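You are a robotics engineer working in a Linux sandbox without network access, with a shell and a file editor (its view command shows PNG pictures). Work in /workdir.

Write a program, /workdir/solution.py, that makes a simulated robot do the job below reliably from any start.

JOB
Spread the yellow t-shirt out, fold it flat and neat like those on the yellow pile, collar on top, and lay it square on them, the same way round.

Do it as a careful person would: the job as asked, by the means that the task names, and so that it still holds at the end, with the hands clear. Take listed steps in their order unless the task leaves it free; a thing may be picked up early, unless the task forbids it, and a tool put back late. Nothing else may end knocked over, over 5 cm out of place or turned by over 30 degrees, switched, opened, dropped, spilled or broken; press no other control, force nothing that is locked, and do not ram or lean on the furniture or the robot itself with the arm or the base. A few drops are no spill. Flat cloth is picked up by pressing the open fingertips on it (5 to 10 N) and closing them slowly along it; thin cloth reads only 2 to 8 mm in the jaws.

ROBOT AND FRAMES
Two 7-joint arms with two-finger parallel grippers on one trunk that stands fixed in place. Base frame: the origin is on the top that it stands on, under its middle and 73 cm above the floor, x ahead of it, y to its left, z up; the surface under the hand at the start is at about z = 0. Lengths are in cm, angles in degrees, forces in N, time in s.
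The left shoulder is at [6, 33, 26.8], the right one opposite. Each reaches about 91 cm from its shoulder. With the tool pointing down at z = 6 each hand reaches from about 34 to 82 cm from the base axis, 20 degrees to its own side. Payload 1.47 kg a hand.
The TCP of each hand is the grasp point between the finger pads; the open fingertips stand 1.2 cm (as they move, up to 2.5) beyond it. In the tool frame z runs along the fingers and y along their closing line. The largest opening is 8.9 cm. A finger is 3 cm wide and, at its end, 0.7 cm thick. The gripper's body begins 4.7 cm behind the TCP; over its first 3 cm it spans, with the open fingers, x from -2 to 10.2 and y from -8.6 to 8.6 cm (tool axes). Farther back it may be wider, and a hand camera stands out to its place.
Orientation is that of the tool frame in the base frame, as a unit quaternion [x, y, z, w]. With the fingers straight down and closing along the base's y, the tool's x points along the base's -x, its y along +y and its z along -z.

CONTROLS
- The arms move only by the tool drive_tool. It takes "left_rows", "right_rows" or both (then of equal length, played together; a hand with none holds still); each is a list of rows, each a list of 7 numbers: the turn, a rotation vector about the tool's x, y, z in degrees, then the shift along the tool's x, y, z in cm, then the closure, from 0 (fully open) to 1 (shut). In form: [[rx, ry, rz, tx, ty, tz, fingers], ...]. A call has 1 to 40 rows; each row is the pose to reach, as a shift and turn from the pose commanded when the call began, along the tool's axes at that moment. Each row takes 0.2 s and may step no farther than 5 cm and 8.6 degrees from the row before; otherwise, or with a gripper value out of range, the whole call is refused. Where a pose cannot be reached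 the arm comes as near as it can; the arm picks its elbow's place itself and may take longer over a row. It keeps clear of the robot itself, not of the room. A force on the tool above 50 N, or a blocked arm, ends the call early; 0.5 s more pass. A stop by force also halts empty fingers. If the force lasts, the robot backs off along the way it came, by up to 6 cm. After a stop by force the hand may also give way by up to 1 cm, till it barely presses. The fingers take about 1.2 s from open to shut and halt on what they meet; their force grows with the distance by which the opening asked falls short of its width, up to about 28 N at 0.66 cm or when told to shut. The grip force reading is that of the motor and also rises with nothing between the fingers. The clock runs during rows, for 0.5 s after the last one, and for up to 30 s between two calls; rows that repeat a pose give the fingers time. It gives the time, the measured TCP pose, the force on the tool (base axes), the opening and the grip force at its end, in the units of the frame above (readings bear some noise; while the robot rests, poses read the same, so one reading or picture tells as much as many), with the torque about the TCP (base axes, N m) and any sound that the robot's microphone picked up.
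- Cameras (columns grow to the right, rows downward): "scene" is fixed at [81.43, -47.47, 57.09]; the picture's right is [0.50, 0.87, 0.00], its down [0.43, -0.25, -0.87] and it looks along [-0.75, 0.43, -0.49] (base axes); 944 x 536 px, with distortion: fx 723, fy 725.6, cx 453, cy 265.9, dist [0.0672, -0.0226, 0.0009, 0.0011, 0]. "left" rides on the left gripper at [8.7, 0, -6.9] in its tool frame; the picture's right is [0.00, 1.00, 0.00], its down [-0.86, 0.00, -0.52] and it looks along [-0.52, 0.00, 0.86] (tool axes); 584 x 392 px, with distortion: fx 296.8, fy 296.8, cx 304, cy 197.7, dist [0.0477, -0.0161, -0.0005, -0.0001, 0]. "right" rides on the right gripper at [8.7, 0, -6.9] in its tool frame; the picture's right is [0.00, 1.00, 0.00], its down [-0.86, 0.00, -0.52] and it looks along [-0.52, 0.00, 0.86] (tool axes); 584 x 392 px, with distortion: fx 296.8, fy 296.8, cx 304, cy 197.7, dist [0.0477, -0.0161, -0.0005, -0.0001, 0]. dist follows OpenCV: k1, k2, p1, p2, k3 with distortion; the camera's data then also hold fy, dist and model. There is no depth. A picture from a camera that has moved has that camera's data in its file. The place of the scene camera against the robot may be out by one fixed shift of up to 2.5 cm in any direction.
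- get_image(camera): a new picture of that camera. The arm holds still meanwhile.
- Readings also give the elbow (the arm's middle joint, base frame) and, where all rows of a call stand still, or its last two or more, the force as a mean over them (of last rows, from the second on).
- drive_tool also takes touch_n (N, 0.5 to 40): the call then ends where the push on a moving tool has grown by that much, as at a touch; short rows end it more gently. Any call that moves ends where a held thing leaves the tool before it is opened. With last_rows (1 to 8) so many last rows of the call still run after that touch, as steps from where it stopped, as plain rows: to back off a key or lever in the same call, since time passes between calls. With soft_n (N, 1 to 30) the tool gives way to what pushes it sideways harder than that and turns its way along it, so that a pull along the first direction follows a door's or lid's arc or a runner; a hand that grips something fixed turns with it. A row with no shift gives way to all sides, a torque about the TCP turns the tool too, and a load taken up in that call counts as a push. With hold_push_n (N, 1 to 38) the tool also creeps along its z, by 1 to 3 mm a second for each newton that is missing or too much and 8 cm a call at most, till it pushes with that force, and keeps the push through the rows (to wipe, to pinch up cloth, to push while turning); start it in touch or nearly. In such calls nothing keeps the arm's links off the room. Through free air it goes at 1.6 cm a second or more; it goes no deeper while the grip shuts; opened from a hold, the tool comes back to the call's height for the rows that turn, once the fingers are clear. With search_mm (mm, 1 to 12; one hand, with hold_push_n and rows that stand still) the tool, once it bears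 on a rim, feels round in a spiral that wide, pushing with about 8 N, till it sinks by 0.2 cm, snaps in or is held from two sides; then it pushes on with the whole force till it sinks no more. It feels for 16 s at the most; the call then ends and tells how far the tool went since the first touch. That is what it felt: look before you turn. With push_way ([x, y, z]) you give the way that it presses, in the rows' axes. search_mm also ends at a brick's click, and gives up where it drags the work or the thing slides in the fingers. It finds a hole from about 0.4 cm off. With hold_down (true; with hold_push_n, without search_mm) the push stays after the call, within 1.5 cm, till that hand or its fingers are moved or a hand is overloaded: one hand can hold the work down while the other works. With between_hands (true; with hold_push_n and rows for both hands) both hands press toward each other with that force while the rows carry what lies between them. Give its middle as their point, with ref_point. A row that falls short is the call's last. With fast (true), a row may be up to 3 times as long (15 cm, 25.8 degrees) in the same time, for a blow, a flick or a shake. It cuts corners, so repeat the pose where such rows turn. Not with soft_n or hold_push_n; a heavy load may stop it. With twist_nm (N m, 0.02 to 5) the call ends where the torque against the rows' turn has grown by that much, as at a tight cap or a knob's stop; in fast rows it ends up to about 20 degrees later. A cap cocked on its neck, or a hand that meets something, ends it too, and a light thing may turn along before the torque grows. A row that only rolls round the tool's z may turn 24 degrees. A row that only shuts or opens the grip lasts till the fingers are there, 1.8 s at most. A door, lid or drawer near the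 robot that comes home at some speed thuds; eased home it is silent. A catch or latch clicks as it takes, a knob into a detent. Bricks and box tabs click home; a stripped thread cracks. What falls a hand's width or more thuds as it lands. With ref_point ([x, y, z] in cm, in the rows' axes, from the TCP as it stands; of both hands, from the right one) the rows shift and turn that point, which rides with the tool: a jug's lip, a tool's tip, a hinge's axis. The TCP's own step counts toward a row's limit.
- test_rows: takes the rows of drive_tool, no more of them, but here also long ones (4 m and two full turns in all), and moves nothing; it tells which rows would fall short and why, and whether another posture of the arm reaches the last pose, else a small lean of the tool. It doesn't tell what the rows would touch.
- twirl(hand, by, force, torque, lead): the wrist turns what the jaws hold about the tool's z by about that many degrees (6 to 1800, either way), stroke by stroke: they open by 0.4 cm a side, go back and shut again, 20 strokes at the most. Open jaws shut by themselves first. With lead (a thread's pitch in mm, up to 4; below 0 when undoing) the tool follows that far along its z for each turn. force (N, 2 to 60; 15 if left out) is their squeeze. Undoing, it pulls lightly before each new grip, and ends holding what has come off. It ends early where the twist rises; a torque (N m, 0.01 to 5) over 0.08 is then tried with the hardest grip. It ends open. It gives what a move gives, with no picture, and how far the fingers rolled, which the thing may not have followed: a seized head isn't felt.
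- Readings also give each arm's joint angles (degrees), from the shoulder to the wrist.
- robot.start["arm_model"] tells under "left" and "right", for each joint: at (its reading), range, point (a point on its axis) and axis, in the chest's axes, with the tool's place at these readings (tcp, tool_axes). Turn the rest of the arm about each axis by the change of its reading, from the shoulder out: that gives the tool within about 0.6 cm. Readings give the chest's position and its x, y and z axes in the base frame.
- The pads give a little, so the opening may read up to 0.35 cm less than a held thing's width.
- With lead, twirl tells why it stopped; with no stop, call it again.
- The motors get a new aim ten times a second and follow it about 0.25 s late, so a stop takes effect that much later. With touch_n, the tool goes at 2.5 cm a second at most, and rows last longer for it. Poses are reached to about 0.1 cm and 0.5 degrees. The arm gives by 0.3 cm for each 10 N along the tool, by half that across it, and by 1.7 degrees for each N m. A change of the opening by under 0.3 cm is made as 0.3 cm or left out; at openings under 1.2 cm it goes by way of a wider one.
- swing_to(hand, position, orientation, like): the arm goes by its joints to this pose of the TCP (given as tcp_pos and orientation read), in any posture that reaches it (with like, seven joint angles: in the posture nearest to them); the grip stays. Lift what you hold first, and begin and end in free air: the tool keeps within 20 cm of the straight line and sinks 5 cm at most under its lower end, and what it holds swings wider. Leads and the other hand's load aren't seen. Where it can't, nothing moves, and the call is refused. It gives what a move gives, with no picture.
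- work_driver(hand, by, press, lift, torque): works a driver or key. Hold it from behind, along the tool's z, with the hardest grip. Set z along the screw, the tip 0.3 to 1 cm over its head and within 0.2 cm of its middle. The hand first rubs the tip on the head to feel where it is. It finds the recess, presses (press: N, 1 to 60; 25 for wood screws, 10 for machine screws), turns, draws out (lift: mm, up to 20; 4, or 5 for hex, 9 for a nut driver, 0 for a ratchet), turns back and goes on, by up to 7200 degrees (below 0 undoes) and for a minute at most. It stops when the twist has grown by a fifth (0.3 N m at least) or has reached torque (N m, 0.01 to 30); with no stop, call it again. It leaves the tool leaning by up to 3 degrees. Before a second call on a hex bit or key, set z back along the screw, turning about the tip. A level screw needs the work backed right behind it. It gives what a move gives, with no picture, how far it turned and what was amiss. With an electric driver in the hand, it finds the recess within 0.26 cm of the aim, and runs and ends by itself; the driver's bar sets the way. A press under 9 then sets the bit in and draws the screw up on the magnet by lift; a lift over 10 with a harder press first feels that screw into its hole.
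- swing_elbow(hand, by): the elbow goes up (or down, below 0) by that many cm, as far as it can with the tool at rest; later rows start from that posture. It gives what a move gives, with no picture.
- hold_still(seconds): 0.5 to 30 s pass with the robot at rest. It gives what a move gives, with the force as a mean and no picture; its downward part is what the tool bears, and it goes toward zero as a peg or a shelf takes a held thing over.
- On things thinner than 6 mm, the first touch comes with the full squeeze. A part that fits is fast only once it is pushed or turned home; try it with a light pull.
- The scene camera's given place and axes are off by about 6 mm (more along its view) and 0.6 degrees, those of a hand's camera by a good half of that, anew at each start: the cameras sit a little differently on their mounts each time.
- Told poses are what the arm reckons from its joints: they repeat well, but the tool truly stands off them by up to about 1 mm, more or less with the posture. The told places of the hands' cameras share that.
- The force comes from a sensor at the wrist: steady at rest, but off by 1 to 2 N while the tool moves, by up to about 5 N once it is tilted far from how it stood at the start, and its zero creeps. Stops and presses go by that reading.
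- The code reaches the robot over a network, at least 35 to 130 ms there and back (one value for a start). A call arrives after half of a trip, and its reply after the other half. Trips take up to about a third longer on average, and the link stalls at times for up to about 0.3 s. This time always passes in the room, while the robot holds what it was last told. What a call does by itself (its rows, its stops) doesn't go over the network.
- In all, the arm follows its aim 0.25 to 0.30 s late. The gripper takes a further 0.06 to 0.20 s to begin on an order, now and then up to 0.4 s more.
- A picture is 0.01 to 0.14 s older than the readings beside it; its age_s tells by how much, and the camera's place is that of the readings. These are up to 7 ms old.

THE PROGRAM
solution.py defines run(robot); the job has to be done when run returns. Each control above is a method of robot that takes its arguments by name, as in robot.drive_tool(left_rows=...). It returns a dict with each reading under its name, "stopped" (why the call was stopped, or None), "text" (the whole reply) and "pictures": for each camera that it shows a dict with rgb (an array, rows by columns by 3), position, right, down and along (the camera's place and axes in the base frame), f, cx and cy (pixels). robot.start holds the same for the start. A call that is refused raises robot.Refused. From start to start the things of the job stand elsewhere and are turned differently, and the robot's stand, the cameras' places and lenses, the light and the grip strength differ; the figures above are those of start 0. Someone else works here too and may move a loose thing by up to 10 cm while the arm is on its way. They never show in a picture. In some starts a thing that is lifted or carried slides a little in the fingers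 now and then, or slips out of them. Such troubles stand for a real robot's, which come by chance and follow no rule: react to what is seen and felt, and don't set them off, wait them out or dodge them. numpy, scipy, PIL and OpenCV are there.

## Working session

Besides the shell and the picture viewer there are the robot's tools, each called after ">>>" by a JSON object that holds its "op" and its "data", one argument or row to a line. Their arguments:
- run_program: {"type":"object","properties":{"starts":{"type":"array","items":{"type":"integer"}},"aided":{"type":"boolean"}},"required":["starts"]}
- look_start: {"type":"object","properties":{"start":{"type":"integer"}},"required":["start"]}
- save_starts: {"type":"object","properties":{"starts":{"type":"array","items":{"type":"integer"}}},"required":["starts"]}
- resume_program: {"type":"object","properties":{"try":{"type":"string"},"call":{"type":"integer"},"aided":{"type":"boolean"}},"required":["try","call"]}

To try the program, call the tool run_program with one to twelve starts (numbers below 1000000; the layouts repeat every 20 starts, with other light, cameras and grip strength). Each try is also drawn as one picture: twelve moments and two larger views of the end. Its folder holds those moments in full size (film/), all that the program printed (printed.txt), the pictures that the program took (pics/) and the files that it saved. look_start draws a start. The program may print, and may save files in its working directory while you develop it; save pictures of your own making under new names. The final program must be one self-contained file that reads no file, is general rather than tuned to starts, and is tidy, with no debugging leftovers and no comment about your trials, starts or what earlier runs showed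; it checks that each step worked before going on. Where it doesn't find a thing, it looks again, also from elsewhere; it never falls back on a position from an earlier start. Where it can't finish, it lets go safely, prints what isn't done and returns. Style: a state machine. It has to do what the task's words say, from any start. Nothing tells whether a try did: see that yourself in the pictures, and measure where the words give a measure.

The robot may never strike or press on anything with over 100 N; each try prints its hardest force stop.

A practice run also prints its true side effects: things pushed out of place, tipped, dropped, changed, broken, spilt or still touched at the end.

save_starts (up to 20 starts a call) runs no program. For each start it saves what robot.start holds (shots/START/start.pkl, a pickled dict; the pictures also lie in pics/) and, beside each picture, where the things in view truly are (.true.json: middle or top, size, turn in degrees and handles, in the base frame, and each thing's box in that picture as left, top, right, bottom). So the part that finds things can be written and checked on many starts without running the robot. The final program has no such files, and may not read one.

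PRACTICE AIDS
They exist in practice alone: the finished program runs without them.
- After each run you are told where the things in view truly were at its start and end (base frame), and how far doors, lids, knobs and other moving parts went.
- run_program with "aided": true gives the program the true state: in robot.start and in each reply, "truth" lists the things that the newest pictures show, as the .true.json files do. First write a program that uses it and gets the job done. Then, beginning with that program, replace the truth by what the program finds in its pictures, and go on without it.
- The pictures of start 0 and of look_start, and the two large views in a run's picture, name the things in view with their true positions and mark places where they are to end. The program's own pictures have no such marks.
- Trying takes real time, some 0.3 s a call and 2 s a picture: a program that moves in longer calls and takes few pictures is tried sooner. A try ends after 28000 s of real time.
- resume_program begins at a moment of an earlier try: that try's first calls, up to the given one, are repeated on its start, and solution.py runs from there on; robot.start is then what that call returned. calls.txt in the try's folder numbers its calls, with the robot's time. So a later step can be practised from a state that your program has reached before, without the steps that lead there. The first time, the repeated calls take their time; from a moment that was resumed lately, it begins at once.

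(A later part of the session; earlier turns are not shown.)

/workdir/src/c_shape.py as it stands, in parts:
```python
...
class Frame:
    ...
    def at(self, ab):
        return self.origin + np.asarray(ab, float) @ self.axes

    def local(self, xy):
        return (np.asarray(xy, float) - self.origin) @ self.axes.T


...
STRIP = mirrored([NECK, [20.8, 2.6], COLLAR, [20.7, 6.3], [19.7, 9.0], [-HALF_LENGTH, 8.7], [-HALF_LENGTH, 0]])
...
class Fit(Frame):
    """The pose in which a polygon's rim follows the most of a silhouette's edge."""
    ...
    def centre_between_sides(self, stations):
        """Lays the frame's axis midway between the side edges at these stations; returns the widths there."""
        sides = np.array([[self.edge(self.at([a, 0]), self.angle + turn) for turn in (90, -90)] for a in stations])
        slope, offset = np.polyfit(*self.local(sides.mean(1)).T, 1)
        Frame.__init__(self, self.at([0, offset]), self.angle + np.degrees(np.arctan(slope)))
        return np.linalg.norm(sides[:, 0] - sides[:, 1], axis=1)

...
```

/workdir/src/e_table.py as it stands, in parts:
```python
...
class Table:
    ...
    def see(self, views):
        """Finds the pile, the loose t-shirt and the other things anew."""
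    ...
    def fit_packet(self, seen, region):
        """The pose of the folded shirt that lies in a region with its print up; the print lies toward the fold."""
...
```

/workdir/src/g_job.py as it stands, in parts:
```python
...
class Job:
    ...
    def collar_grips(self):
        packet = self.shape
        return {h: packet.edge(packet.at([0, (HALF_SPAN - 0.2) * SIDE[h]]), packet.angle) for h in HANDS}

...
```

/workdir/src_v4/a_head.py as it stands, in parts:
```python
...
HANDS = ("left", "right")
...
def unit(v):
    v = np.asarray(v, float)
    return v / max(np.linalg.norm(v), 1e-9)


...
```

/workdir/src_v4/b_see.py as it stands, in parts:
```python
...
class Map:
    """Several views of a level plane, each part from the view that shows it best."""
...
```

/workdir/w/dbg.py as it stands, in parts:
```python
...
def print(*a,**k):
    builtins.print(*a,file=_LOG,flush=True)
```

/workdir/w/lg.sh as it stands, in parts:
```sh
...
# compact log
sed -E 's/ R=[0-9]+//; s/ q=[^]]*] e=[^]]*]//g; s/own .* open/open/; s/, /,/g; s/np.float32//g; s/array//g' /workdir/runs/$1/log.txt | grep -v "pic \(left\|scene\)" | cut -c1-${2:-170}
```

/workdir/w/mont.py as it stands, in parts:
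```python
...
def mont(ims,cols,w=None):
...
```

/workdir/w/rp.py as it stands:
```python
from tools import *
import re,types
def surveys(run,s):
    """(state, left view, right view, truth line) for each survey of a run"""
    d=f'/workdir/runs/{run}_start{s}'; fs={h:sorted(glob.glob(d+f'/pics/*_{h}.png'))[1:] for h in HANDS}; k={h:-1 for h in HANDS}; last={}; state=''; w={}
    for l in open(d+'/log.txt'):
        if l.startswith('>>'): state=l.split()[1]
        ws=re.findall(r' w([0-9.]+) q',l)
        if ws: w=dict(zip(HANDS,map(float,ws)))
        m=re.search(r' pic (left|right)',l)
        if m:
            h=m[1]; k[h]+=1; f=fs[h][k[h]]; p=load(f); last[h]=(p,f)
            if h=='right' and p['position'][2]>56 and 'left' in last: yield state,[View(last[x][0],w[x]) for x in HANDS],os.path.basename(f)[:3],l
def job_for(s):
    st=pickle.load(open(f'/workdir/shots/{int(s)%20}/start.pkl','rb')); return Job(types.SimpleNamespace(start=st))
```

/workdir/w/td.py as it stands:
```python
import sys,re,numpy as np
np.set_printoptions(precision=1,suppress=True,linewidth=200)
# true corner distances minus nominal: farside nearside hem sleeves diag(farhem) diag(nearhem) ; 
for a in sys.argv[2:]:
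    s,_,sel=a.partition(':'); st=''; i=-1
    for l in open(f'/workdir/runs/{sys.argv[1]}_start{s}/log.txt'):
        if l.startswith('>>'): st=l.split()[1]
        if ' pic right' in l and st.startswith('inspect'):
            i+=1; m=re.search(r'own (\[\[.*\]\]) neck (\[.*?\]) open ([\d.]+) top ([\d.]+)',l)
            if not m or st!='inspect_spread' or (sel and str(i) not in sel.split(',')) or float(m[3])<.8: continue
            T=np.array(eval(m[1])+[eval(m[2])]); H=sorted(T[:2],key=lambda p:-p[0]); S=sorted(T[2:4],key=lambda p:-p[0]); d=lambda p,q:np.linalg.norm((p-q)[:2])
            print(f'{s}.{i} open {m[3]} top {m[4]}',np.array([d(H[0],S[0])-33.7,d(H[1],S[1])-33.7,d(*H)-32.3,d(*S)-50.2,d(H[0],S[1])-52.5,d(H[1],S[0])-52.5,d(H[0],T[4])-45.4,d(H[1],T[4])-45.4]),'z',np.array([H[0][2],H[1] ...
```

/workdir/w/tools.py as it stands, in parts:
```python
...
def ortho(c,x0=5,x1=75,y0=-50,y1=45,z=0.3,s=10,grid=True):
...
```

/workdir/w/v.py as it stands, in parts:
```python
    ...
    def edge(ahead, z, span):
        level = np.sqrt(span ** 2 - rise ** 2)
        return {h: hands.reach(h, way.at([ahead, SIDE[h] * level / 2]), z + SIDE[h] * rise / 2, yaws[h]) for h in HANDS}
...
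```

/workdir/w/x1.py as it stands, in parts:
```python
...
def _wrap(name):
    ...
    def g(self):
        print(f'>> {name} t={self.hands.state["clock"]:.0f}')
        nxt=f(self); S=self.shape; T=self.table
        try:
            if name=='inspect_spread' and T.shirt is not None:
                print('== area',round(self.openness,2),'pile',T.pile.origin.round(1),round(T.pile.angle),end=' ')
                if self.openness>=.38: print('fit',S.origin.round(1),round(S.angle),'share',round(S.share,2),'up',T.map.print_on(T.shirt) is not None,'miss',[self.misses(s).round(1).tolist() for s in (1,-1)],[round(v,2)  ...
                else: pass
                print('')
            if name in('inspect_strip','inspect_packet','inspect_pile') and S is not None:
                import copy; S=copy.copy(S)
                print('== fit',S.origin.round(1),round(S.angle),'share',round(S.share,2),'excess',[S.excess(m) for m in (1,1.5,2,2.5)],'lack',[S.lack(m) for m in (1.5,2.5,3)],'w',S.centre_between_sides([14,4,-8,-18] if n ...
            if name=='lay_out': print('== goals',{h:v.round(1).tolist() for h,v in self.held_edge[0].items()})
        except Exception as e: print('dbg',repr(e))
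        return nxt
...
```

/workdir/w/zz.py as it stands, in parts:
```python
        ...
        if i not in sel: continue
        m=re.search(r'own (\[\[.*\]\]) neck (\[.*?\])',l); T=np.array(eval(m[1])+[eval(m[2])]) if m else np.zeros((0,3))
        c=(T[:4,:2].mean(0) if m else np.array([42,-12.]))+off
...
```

View /workdir/w/m.png

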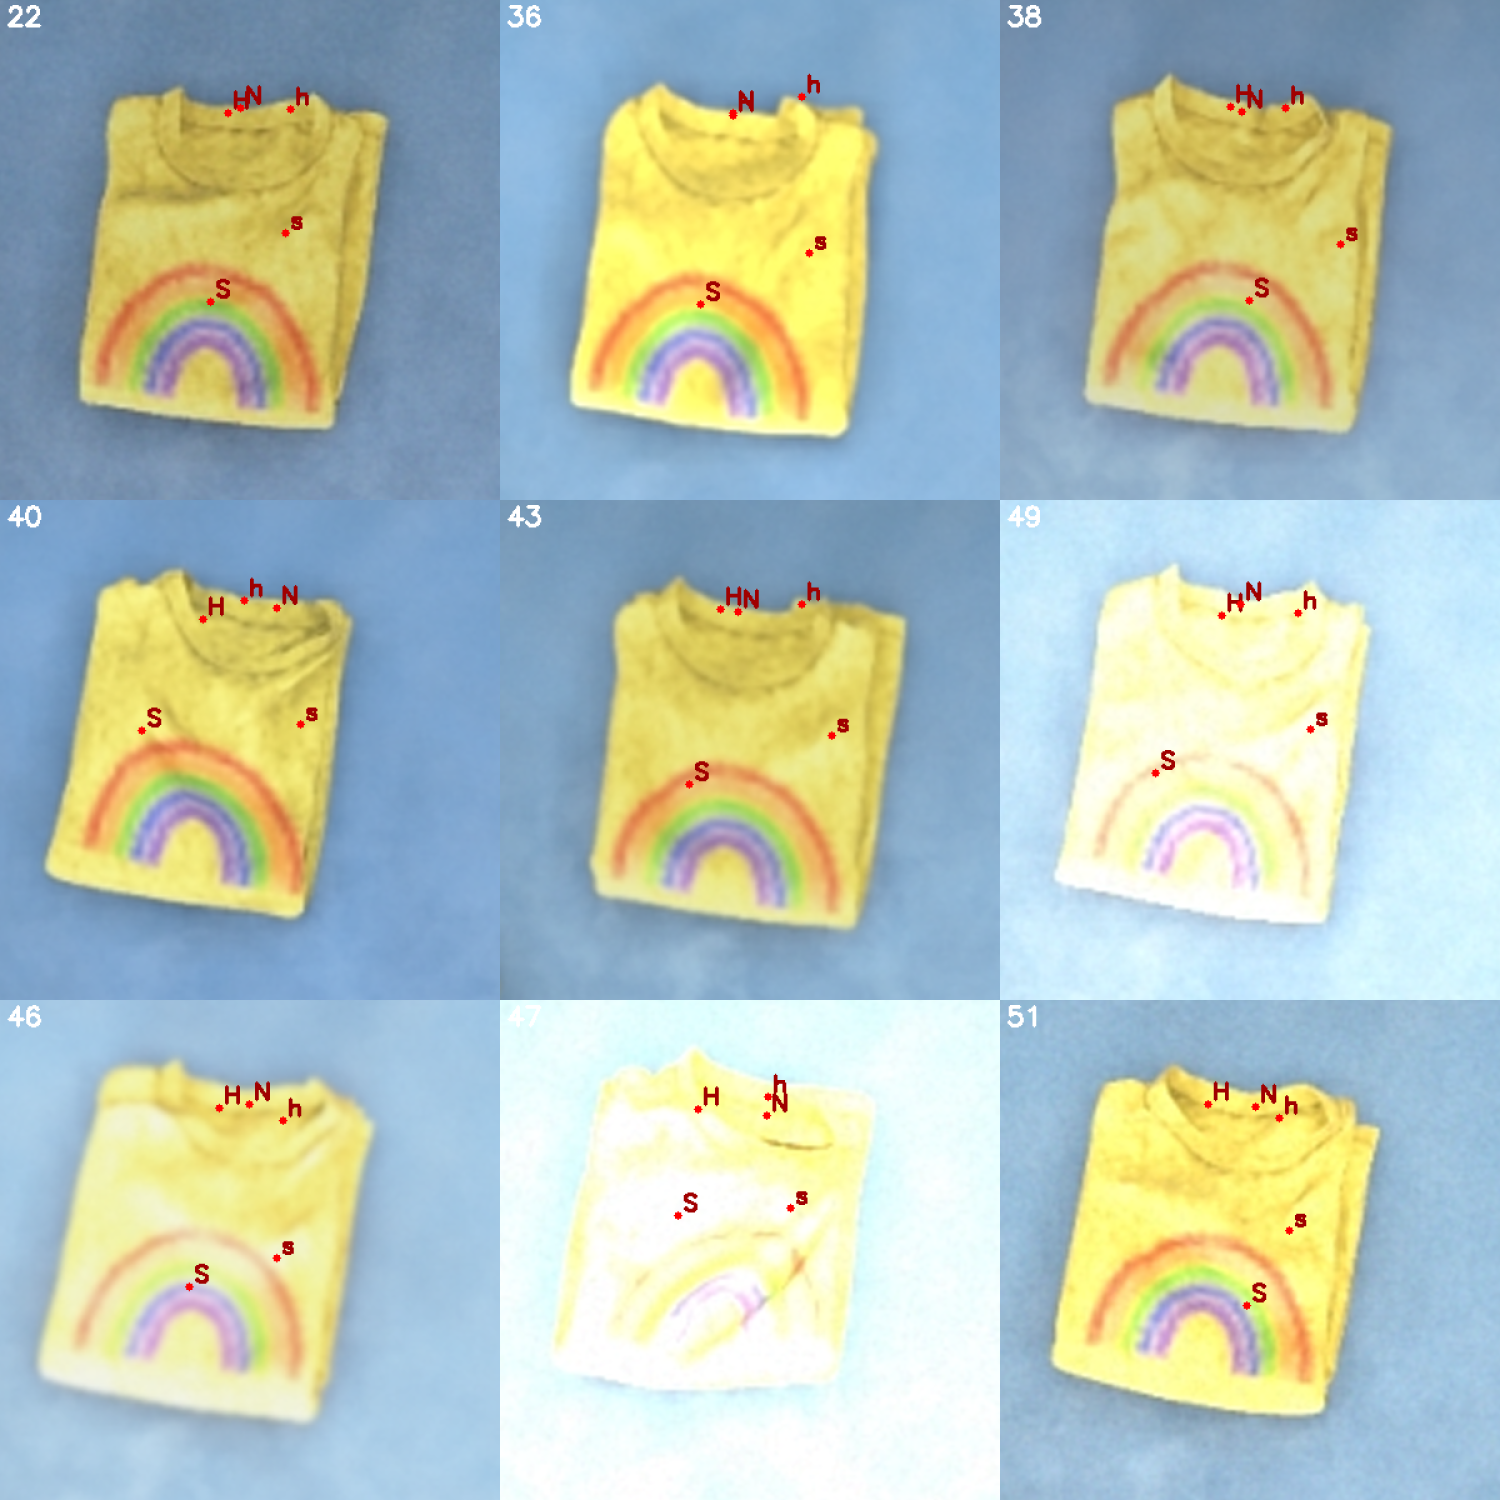

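```bash
cd /workdir/w; cat > v16.py <<'EOF'
from rp import *
from multiprocessing import Pool
np.set_printoptions(precision=1,suppress=True,linewidth=200)
def one(a):
    run,s=a; J=job_for(s); T=J.table; strip=None; S=list(surveys(run,s))
    k=[i for i,x in enumerate(S) if x[0]=='inspect_packet']
    if not k: return ''
    k=k[0]; T.see(S[0][1]); T.see(S[k-1][1]); strip=Fit(T.shirt,STRIP,172+np.arange(-24,25,4)); strip.centre_between_sides([14,4,-8,-18])
    hem=np.array([strip.local(strip.edge(strip.at([-10,b]),strip.angle+180))[0] for b in (-7,-5,0,5,7)])
    H0=np.array(eval(re.search(r'own (\[\[.*\]\])',S[k-1][3])[1]))[:2,:2]; H1=np.array(eval(re.search(r'own (\[\[.*\]\])',S[k][3])[1]))[:2,:2]
    T.see(S[k][1]); P=T.fit_packet(Map(S[k][1],1.2),T.shirt); P.centre_between_sides([-7,-2,3,6]); J.shape=P
    e=J.collar_grips(); short={h:np.interp(strip.local(e[h])[1],(-7,-5,0,5,7),hem)-strip.local(e[h])[0] for h in HANDS}
    L=open(f'/workdir/runs/{run}_start{s}/log.txt').read(); L=L[L.index('>> stack'):]; L=L[:L.find('>> pat_flat')]
    W=[w for w in re.findall(r' w(0\.\d+) q.* w(0\.\d+) q',L)]
    return f'{run}/{s} hem {hem-np.median(hem)} moved {strip.local(H1)[:,0]-strip.local(H0)[:,0]} short L {short["left"]:.1f} R {short["right"]:.1f} fold {P.local(P.edge(P.origin,P.angle+180))[0]:.1f} grips {W[0]} {W[-1]}'
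with Pool(6) as p: print(*p.map(one,[('027',s) for s in (22,36,38,40,43,49,46,47,51)]+[('026',s) for s in (21,22,24,26,30,32,33,39)]),sep='\n')
EOF
python3 v16.py; grep -n "pic right" ../runs/027_start47/log.txt | wc -l; R=26 W=520 python3 zz.py 027 3 47:3,4,5 46:5,6 51:5
```

```text
027/22 hem [ 0.2  0.4  0.  -1.5 -2. ] moved [1.1 1.4] short L -0.8 R -2.4 fold -10.6 grips ('0.71', '0.68') ('0.65', '0.65')
027/36 hem [ 0.2  0.4  0.  -1.5 -1.5] moved [1.  1.5] short L -1.1 R -1.5 fold -10.8 grips ('0.73', '0.8') ('0.63', '0.66')
027/38 hem [ 0.1  0.3  0.  -0.5 -0.6] moved [0.8 0.9] short L -1.1 R -1.1 fold -10.8 grips ('0.64', '0.68') ('0.56', '0.6')
027/40 hem [ 1.6  1.   0.  -0.4 -0.1] moved [1.1 1.3] short L -0.2 R -1.3 fold -10.3 grips ('0.56', '0.73') ('0.4', '0.56')
027/43 hem [ 0.4  0.5  0.  -1.5 -1.2] moved [0.4 0.8] short L -0.4 R -1.2 fold -10.5 grips ('0.64', '0.64') ('0.55', '0.49')
027/49 hem [ 0.3  0.3  0.  -1.4 -1.7] moved [0.7 1.3] short L -0.2 R -1.7 fold -10.4 grips ('0.7', '0.66') ('0.55', '0.55')
027/46 hem [ 0.2  0.2  0.  -0.2 -0.5] moved [0.7 0.8] short L -0.6 R -1.1 fold -10.7 grips ('0.69', '0.45') ('0.39', '0.36')
027/47 hem [ 0.2  0.3  0.  -1.  -1.1] moved [0.8 0.5] short L -0.3 R -0.8 fold -10.3 grips ('0.63', '0.49') ('0.63', '0.4')
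027/51 hem [ 0.1 -0.2 -0.2  0.   0. ] moved [0.7 0.9] short L -0.5 R 0.1 fold -10.8 grips ('0.75', '0.31') ('0.61', '0.44')
026/21 hem [ 0.   0.3  0.1 -0.9 -1.5] moved [1.2 1.3] short L -1.0 R -2.0 fold -10.6 grips ('0.7', '0.7') ('0.64', '0.61')
026/22 hem [ 0.2  0.2  0.  -0.2 -1. ] moved [1.3 1.4] short L 0.3 R -0.7 fold -10.6 grips ('0.71', '0.65') ('0.48', '0.48')
026/24 hem [ 0.1  0.3  0.  -0.7 -1.3] moved [0.7 0.6] short L 0.5 R -1.5 fold -11.5 grips ('0.32', '0.8') ('0.67', '0.64')
026/26 hem [ 0.1  0.   0.  -0.2 -0.7] moved [0.6 0.7] short L -0.2 R -0.0 fold -10.6 grips ('0.63', '0.53') ('0.44', '0.32')
026/30 hem [ 0.2  0.2  0.  -1.  -1.3] moved [0.9 1.3] short L -1.3 R -1.8 fold -11.0 grips ('0.85', '0.67') ('0.81', '0.55')
026/32 hem [ 0.5  0.2  0.  -0.3 -1. ] moved [1.4 1.5] short L -1.5 R -2.4 fold -10.5 grips ('0.92', '0.82') ('0.79', '0.76')
026/33 hem [ 0.6  0.5  0.  -0.5 -1.1] moved [0.6 1.2] short L -0.3 R -1.8 fold -10.5 grips ('0.73', '0.76') ('0.51', '0.59')
026/39 hem [ 0.   0.4  0.1 -0.9 -1.3] moved [0.9 1. ] short L -0.3 R -1.6 fold -10.5 grips ('0.64', '0.73') ('0.48', '0.59')
8
```

View /workdir/w/m.png

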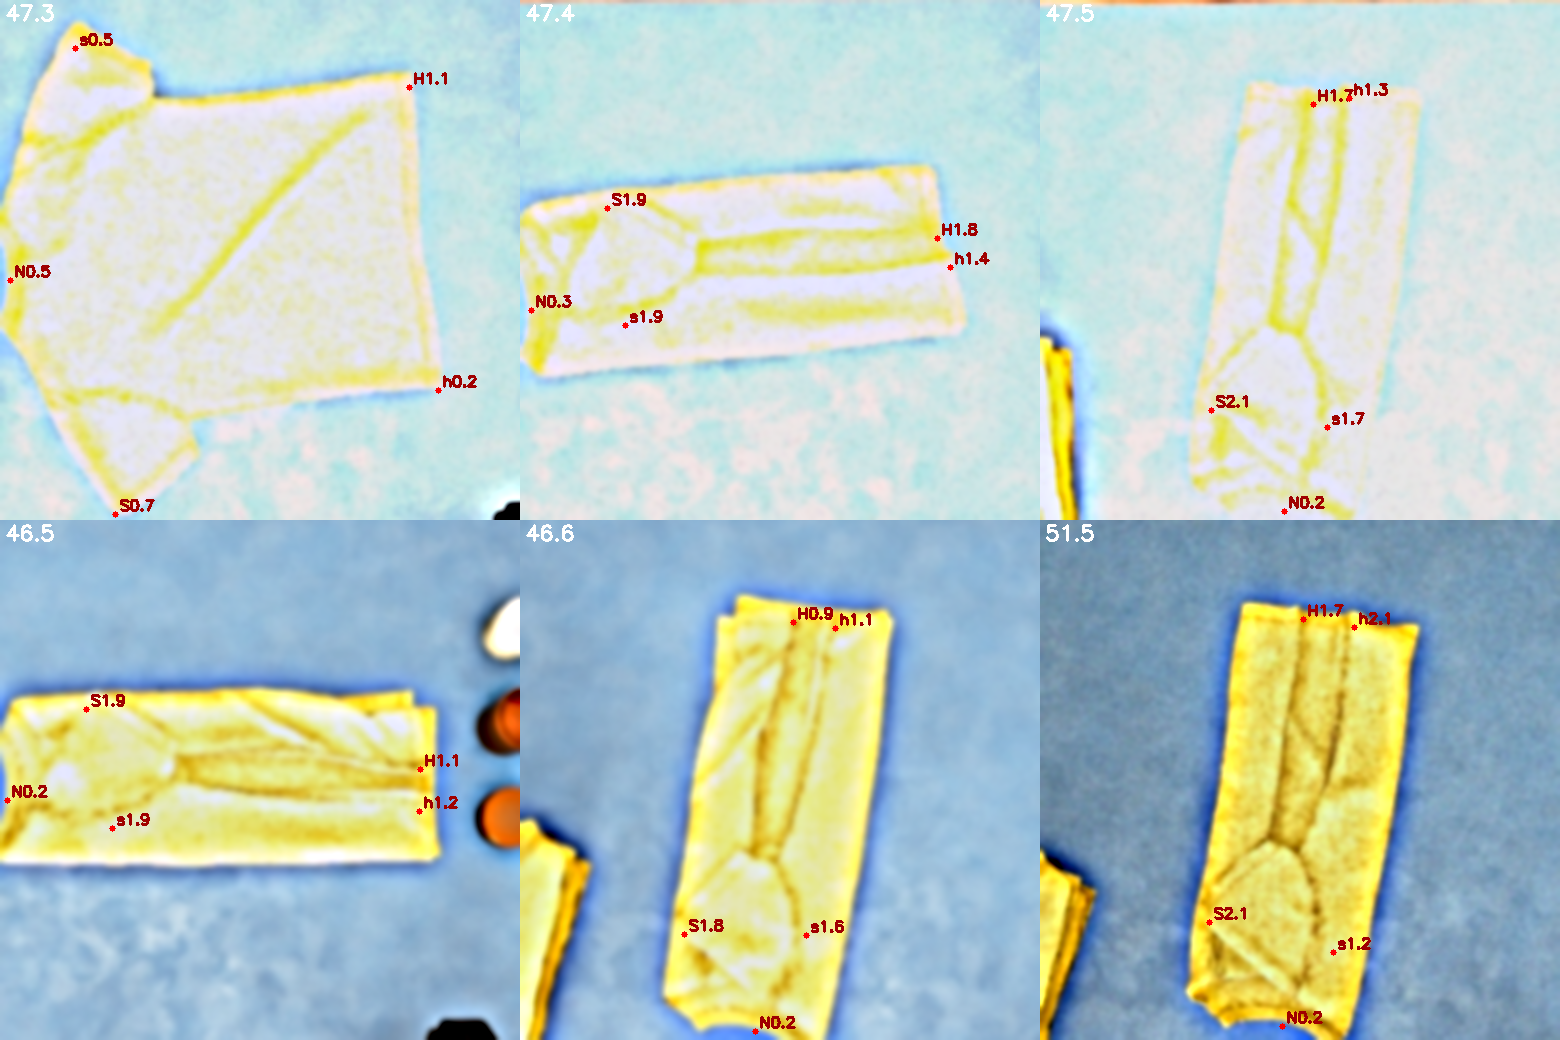

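```bash
cd /workdir/w; R=30 OFF="(0,2)" W=400 python3 zz.py 027 4 22:2,3 25:2,3 36:2,3 38:2,3 43:2,3 47:2,3 49:2,3 51:2,3 40:2,3,4 46:4; python3 td.py 027 22 25 36 38 43 47 49 51 40 46 44 52
```

```text
22.2 open 0.92 top 2.2 [-1.3  0.2 -5.3 -1.4 -3.4 -3.3 -3.7 -2.9] z [1.3 0.4 0.2 0.9]
22.3 open 0.95 top 2.0 [ 0.7  0.7 -4.7 -2.  -1.4 -3.4 -1.2 -2.6] z [1.2 0.4 0.3 1. ]
25.2 open 0.94 top 2.5 [-2.5  0.5 -2.1 -2.8 -2.8 -2.2 -3.5 -1.2] z [0.8 0.3 0.7 0.8]
25.3 open 0.96 top 1.9 [-0.7  0.5 -1.  -3.5 -1.  -2.2 -1.3 -1.1] z [0.8 0.4 0.7 0.9]
36.2 open 0.94 top 2.3 [-2.2  0.6 -2.9 -1.7 -2.3 -2.6 -3.2 -1.8] z [0.5 0.2 0.5 0.6]
36.3 open 0.95 top 2.2 [-0.3  0.5 -2.6 -2.4 -1.  -2.7 -1.3 -1.7] z [0.5 0.2 0.6 0.7]
38.2 open 0.92 top 2.4 [-3.7  1.4 -2.7 -1.2 -2.7 -2.2 -4.8 -1.5] z [1.3 0.2 0.4 1.1]
38.3 open 0.95 top 1.5 [ 0.2  0.4 -2.1 -1.7 -0.9 -1.8 -0.9 -1.3] z [1.1 0.2 0.5 1.1]
43.2 open 0.95 top 1.5 [-0.4  0.2 -3.4 -1.  -2.5 -1.5 -3.  -2. ] z [0.2 0.2 0.2 0.8]
43.3 open 0.97 top 1.5 [ 1.   0.4 -2.8 -1.6 -0.9 -1.9 -0.8 -1.7] z [0.2 0.2 0.3 0.8]
47.2 open 0.91 top 2.8 [-4.4  1.1 -2.5 -2.5 -3.1 -3.1 -4.7 -1.2] z [1.3 0.2 0.2 0.7]
47.3 open 0.93 top 1.9 [-0.1  0.9 -1.9 -3.4 -0.7 -2.6 -1.1 -1.2] z [1.1 0.2 0.5 0.7]
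49.2 open 0.92 top 1.8 [-2.2  0.8 -5.4 -1.4 -4.9 -2.3 -5.3 -2. ] z [0.2 0.2 0.1 0.2]
49.3 open 0.94 top 1.8 [ 0.8  0.2 -4.8 -2.4 -2.7 -2.5 -1.8 -2. ] z [0.2 0.2 0.2 0.2]
51.2 open 0.9 top 2.7 [-4.2  0.4 -3.1 -1.1 -3.3 -2.9 -5.8 -3. ] z [1.1 0.2 0.3 0.2]
51.3 open 0.93 top 2.4 [ 0.4 -0.4 -3.  -2.1 -1.6 -2.5 -1.8 -2.8] z [0.7 0.2 0.3 0.3]
40.2 open 0.92 top 2.2 [-1.8 -0.9 -5.2 -3.1 -4.9 -3.8 -3.6 -2.8] z [0.8 0.2 0.8 0.1]
40.3 open 0.95 top 2.2 [-0.1 -0.4 -4.4 -3.5 -2.6 -4.  -1.4 -2.7] z [0.9 0.2 0.8 0.2]
40.4 open 0.96 top 1.8 [-0.3 -0.1 -3.5 -3.6 -3.1 -2.5 -1.5 -1.4] z [1.  0.2 0.8 0.1]
46.2 open 0.9 top 2.8 [-4.1  0.4 -2.9 -2.2 -0.5 -6.  -3.7 -5.1] z [0.2 0.2 0.9 0.4]
46.3 open 0.96 top 2.7 [-0.2  0.7 -6.7 -1.6 -1.8 -5.3 -1.9 -3.8] z [0.2 0.2 0.8 1. ]
46.4 open 0.95 top 2.7 [-0.2  1.3 -5.9 -2.5 -1.5 -4.9 -1.1 -2.6] z [0.2 0.2 0.9 1. ]
44.4 open 0.95 top 1.7 [-1.1  0.8 -2.7 -1.  -2.4 -1.  -3.4 -1.5] z [0.2 0.2 0.5 0.5]
44.5 open 0.97 top 1.6 [ 0.7  1.1 -2.3 -1.8 -0.7 -1.4 -1.2 -1.3] z [0.2 0.2 0.5 0.8]
52.2 open 0.85 top 3.6 [  0.9  -2.8 -13.8  -1.6 -10.   -6.2  -6.2  -6. ] z [0.2 0.2 0.2 0.1]
52.3 open 0.92 top 3.3 [-4.8  0.1 -6.3 -3.9 -3.5 -8.1 -4.5 -4.3] z [0.2 0.5 0.1 1. ]
52.4 open 0.94 top 2.3 [-1.1 -1.5 -5.4 -5.8 -3.2 -7.2 -1.1 -3.1] z [0.2 0.4 0.1 1.1]
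52.5 open 0.82 top 2.9 [-10.7   1.2  -4.5  -4.7  -4.1  -9.8  -8.3  -5.4] z [0.5 0.6 0.1 1.2]
```

View /workdir/w/m.png

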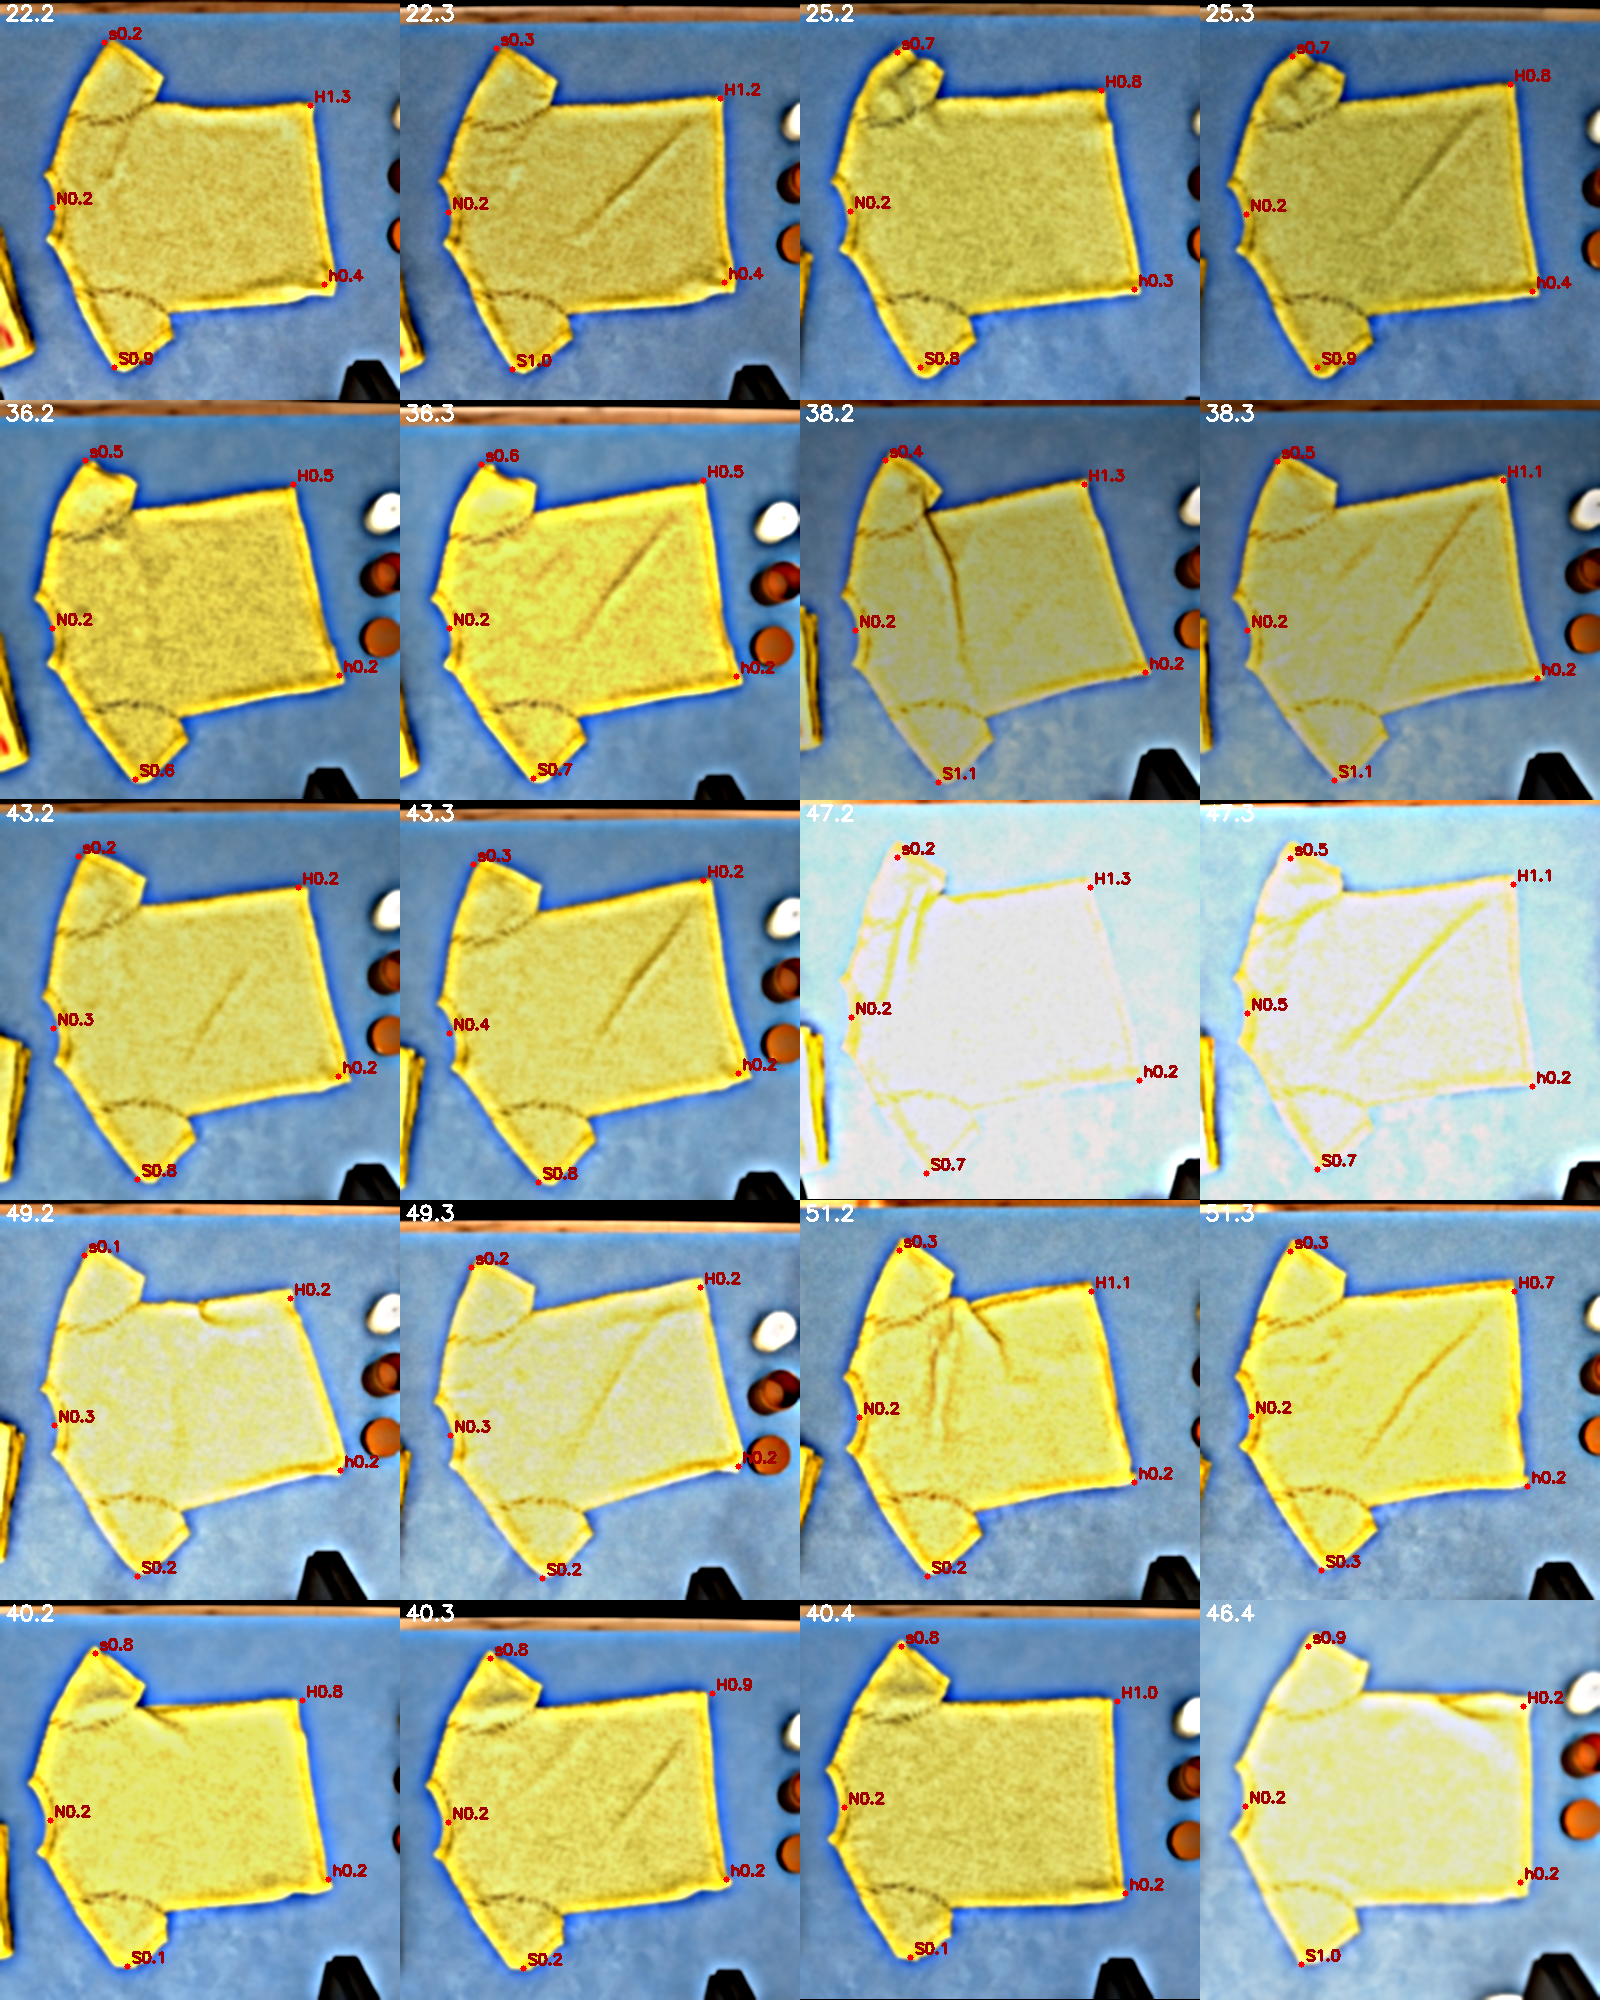

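```bash
cd /workdir/runs; ls 027_start47/film 027_start47/pics | tr '\n' ' ' | sed 's/[0-9]*_[a-z]*\.\(true\.\)\?json //g'; echo; awk '/>> turn_strip/,/>> stack/' 027_start47/log.txt | sed -E 's/ q=\[[^]]*\] e=\[[^]]*\]//g; s/ R=[0-9]+//' | cut -c1-230
```

```text
027_start47/film: 00_0s.png 01_19s.png 02_39s.png 03_63s.png 04_82s.png 05_110s.png 06_134s.png 07_159s.png 08_193s.png 09_228s.png 10_276s.png 11_303s.png  027_start47/pics: 000_left.png 000_right.png 000_scene.png 004_left.png 005_right.png 020_right.png 035_left.png 052_left.png 053_right.png 064_scene.png 071_left.png 072_right.png 080_left.png 081_right.png 105_left.png 106_right.png 116_left.png 117_right.png 132_left.png 133_right.png 166_left.png 167_scene.png 
>> turn_strip t=184
  #85 drive5 t=193.2 |l [37.9, 5.8, 15.34] F[0.2, -0.6, -0.4] w0.0 |r [53.57, -21.84, 15.69] F[0.2, -0.1, -0.2] w0.0
  #86 drive4 t=195.4 |l [37.72, 5.67, 3.01] F[0.7, -0.9, 0.1] w0.0 |r [53.5, -21.97, 2.99] F[0.6, -0.2, 2.9] w0.0
  #87 drive26 t=201.5 |l [27.21, -9.54, 2.88] F[0.2, 0.4, 2.5] w0.0 |r [57.65, -0.69, 2.96] F[0.3, -1.1, 2.7] w0.0
  #88 drive3 t=202.7 |l [27.25, -9.38, 14.82] F[0.3, -0.9, -1.0] w0.0 |r [57.49, -0.76, 14.75] F[0.2, -0.5, -0.6] w0.0
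>> inspect_strip t=203
  #89 drive5 t=204.6 |l [31.15, 24.06, 55.54] F[-0.9, -0.7, -0.8] w8.84 |r [57.56, -0.7, 14.87] F[0.3, -0.1, -0.1] w0.0
  #90 drive5 t=207.0 |l [31.18, 24.06, 55.54] F[-0.4, -0.5, -0.8] w8.84 |r [27.2, -8.04, 55.43] F[0.3, -0.2, 0.0] w8.88
  #91 swing0 t=209.2 |l [31.15, 24.01, 55.57] F[-0.1, -0.9, -1.0] w8.84 |r [27.19, -8.04, 55.42] F[0.2, -0.3, 0.1] w8.88
  #92 pic left own [[62.5, -6.6, 1.7], [63.1, -10.2, 1.3], [31.9, 3.6, 2.1], [30.2, -8.0, 1.7]] neck [21.8, -3.7, 0.2] open 0.49 top 2.5
  #93 pic right own [[62.5, -6.6, 1.7], [63.1, -10.2, 1.3], [31.9, 3.6, 2.1], [30.2, -8.0, 1.7]] neck [21.8, -3.7, 0.2] open 0.49 top 2.5
== fit [42.6 -5.9] 171 share 0.9 excess [0.0, 0.0, 0.0, 0.0] lack [2.375, 1.0, 0.3125] w [17.7 17.6 18.2 17.6] neck 0.4
>> fold_in_half t=209
  #94 drive5 t=214.7 |l [24.72, 3.85, 15.4] F[-0.1, -0.8, -0.7] w4.22 |r [25.25, -10.32, 15.33] F[0.5, -0.3, 0.2] w4.22
  #95 swing0 t=216.8 |l [24.68, 3.76, 15.43] F[0.3, -0.9, -0.8] w4.22 |r [25.26, -10.32, 15.33] F[0.4, -0.4, 0.2] w4.22
  #96 swing0 t=218.5 |l [24.68, 3.78, 15.49] F[0.2, -1.0, -0.6] w4.19 |r [25.26, -10.33, 15.26] F[0.0, -0.6, -0.4] w4.22
  #97 drive2 t=219.5 |l [24.84, 4.04, 5.88] F[-0.1, -0.2, -0.8] w4.22 |r [25.62, -10.25, 5.99] F[0.3, -0.4, 0.1] w4.22
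  #98 drive3 t=220.7 |l [24.89, 3.69, 2.67] F[-0.6, 0.1, 5.1] w4.29 |r [25.54, -10.13, 2.68] F[-1.3, 0.0, 7.3] w4.39
  #99 drive1 t=222.8 |l [24.99, 3.63, 2.82] F[0.3, -2.1, 7.7] w0.69 |r [25.67, -10.07, 2.94] F[-2.3, -1.2, 15.7] w0.49
  #100 drive21 t=228.4 |l [59.7, -0.94, 4.45] F[0.2, -2.0, 0.6] w0.63 |r [57.87, -15.81, 4.37] F[0.4, 1.0, 1.4] w0.4
  #101 drive1 t=229.7 |l [59.72, -0.96, 4.65] F[0.2, -0.6, -0.3] w3.04 |r [57.89, -15.77, 4.63] F[0.2, -0.3, 0.0] w3.0
  #102 drive9 t=232.2 |l [64.13, -1.74, 7.19] F[0.1, -0.7, -1.1] w3.04 |r [61.98, -16.47, 7.21] F[0.2, -0.3, -0.1] w3.0
  #103 drive2 t=233.3 |l [63.49, -1.72, 15.54] F[0.2, -0.7, -0.3] w3.04 |r [61.24, -16.34, 15.52] F[0.3, -0.3, -0.3] w3.0
>> inspect_packet t=233
  #104 drive6 t=236.4 |l [31.23, 24.17, 55.51] F[-0.4, -0.8, -1.0] w8.88 |r [27.28, -7.81, 55.46] F[0.1, -0.3, 0.2] w8.88
  #105 swing0 t=238.1 |l [31.23, 24.14, 55.47] F[-0.4, -0.7, -0.9] w8.88 |r [27.38, -7.86, 55.47] F[0.1, -0.3, 0.0] w8.88
  #106 pic left own [[61.7, -6.5, 1.6], [62.5, -11.0, 1.3], [54.9, -5.2, 1.7], [55.4, -12.4, 1.2]] neck [61.3, -10.9, 3.8] open 0.24 top 6.9
  #107 pic right own [[61.7, -6.5, 1.6], [62.5, -11.0, 1.3], [54.9, -5.2, 1.7], [55.4, -12.4, 1.2]] neck [61.3, -10.9, 3.8] open 0.24 top 6.9
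== fit [53.9 -7.7] -8 share 0.82 excess [1.125, 0.0, 0.0, 0.0] lack [0.0, 0.0, 0.0] w [19.4 18.1 18.3] neck 0
>> stack t=238
```

View /workdir/runs/027_start47/film.png

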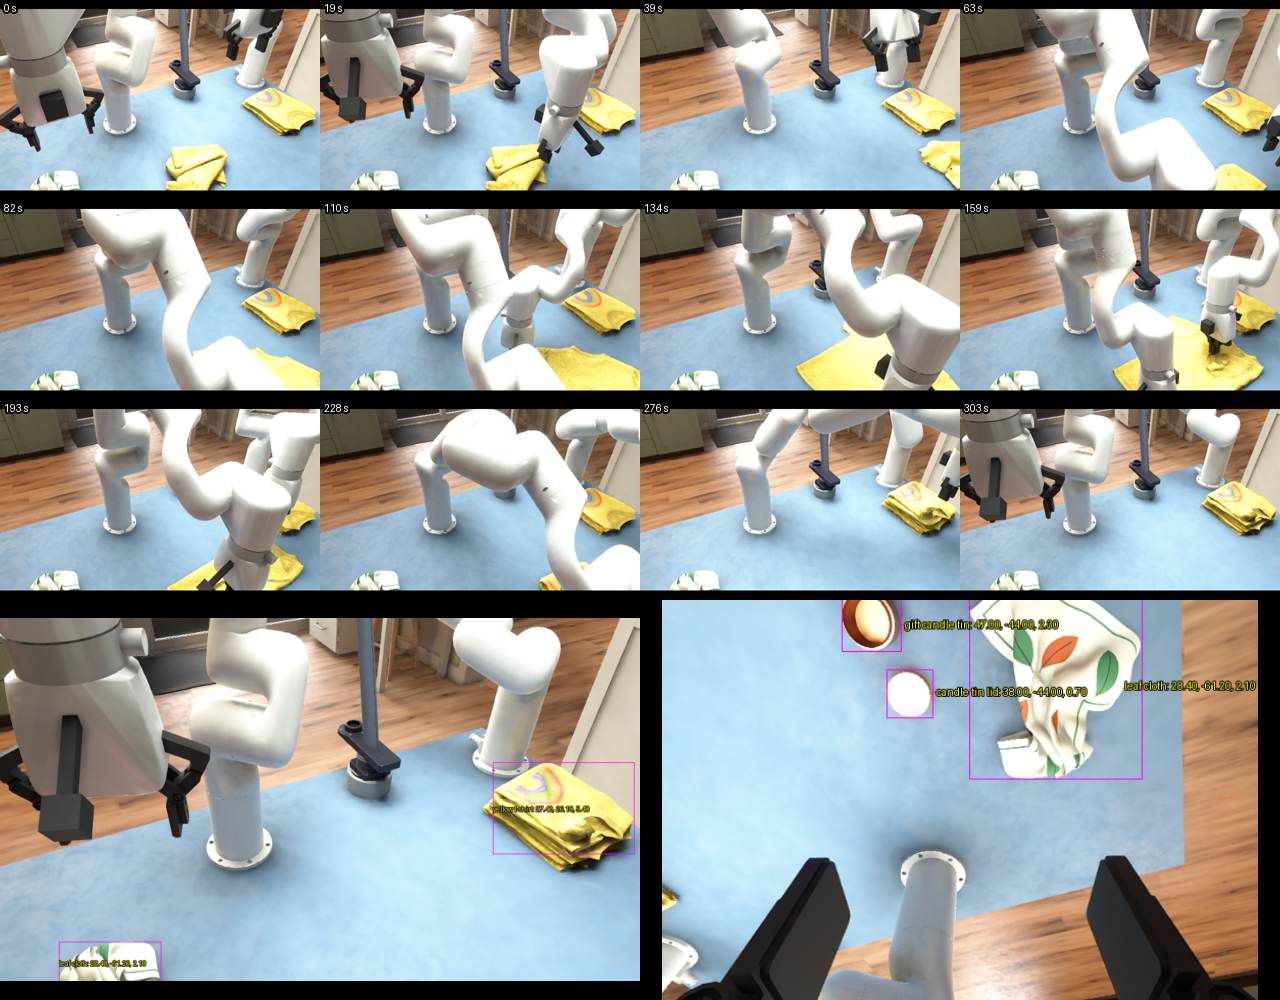

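```bash
cd /workdir/w; cat > cz.py <<'EOF'
from rp import *
# cz.py RUN cols start:i : zoom round the true neck in survey i (both cameras with env B=1)
run=sys.argv[1]; ims=[]; R=float(os.environ.get('R',14)); W=int(os.environ.get('W',400)); K=W/2/R
for a in sys.argv[3:]:
    s,_,sel=a.partition(':'); S=list(surveys(run,s))
    for i in map(int,sel.split(',')):
        st,V,n,l=S[i]; m=re.search(r'own (\[\[.*\]\]) neck (\[.*?\])',l); N=np.array(eval(m[2]))[:2]; T=np.array(eval(m[1]))
        c=N+5*unit(T[2:,:2].mean(0)-N)
        for v in (V if os.environ.get('B') else V[1:]):
            im=ortho(v,c[0]-R,c[0]+R,c[1]-R,c[1]+R,.8,K,False)
            g=im.astype(np.float32); b=cv2.GaussianBlur(g,(0,0),K*.15); im=np.clip(b+2*(b-cv2.GaussianBlur(g,(0,0),K*1.5))-25,0,255).astype(np.uint8)
            cv2.circle(im,(int((c[1]+R-N[1])*K),int((c[0]+R-N[0])*K)),3,(0,0,255),-1)
            cv2.putText(im,f'{s}.{i}',(5,20),0,.7,(0,0,255),2); ims.append(im)
cv2.imwrite('m.png',mont(ims,int(sys.argv[2]),W))
EOF
python3 cz.py 027 4 47:3,4,5,6 22:3,4,5,6 40:4,5,6,7 49:3,4,5,6; python3 - <<'EOF'
import cv2,numpy as np
m=cv2.imread('/workdir/w/m.png'); import glob
row=[]
for s in (47,46,22,40):
    im=cv2.imread(sorted(glob.glob(f'/workdir/runs/027_start{s}/pics/*_scene.png'))[-1]); row.append(cv2.resize(im[170:400,690:944],(400,362),interpolation=cv2.INTER_CUBIC))
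cv2.imwrite('/workdir/w/m.png',np.vstack([m,np.hstack(row)]))
EOF
```

```text
(no output)
```

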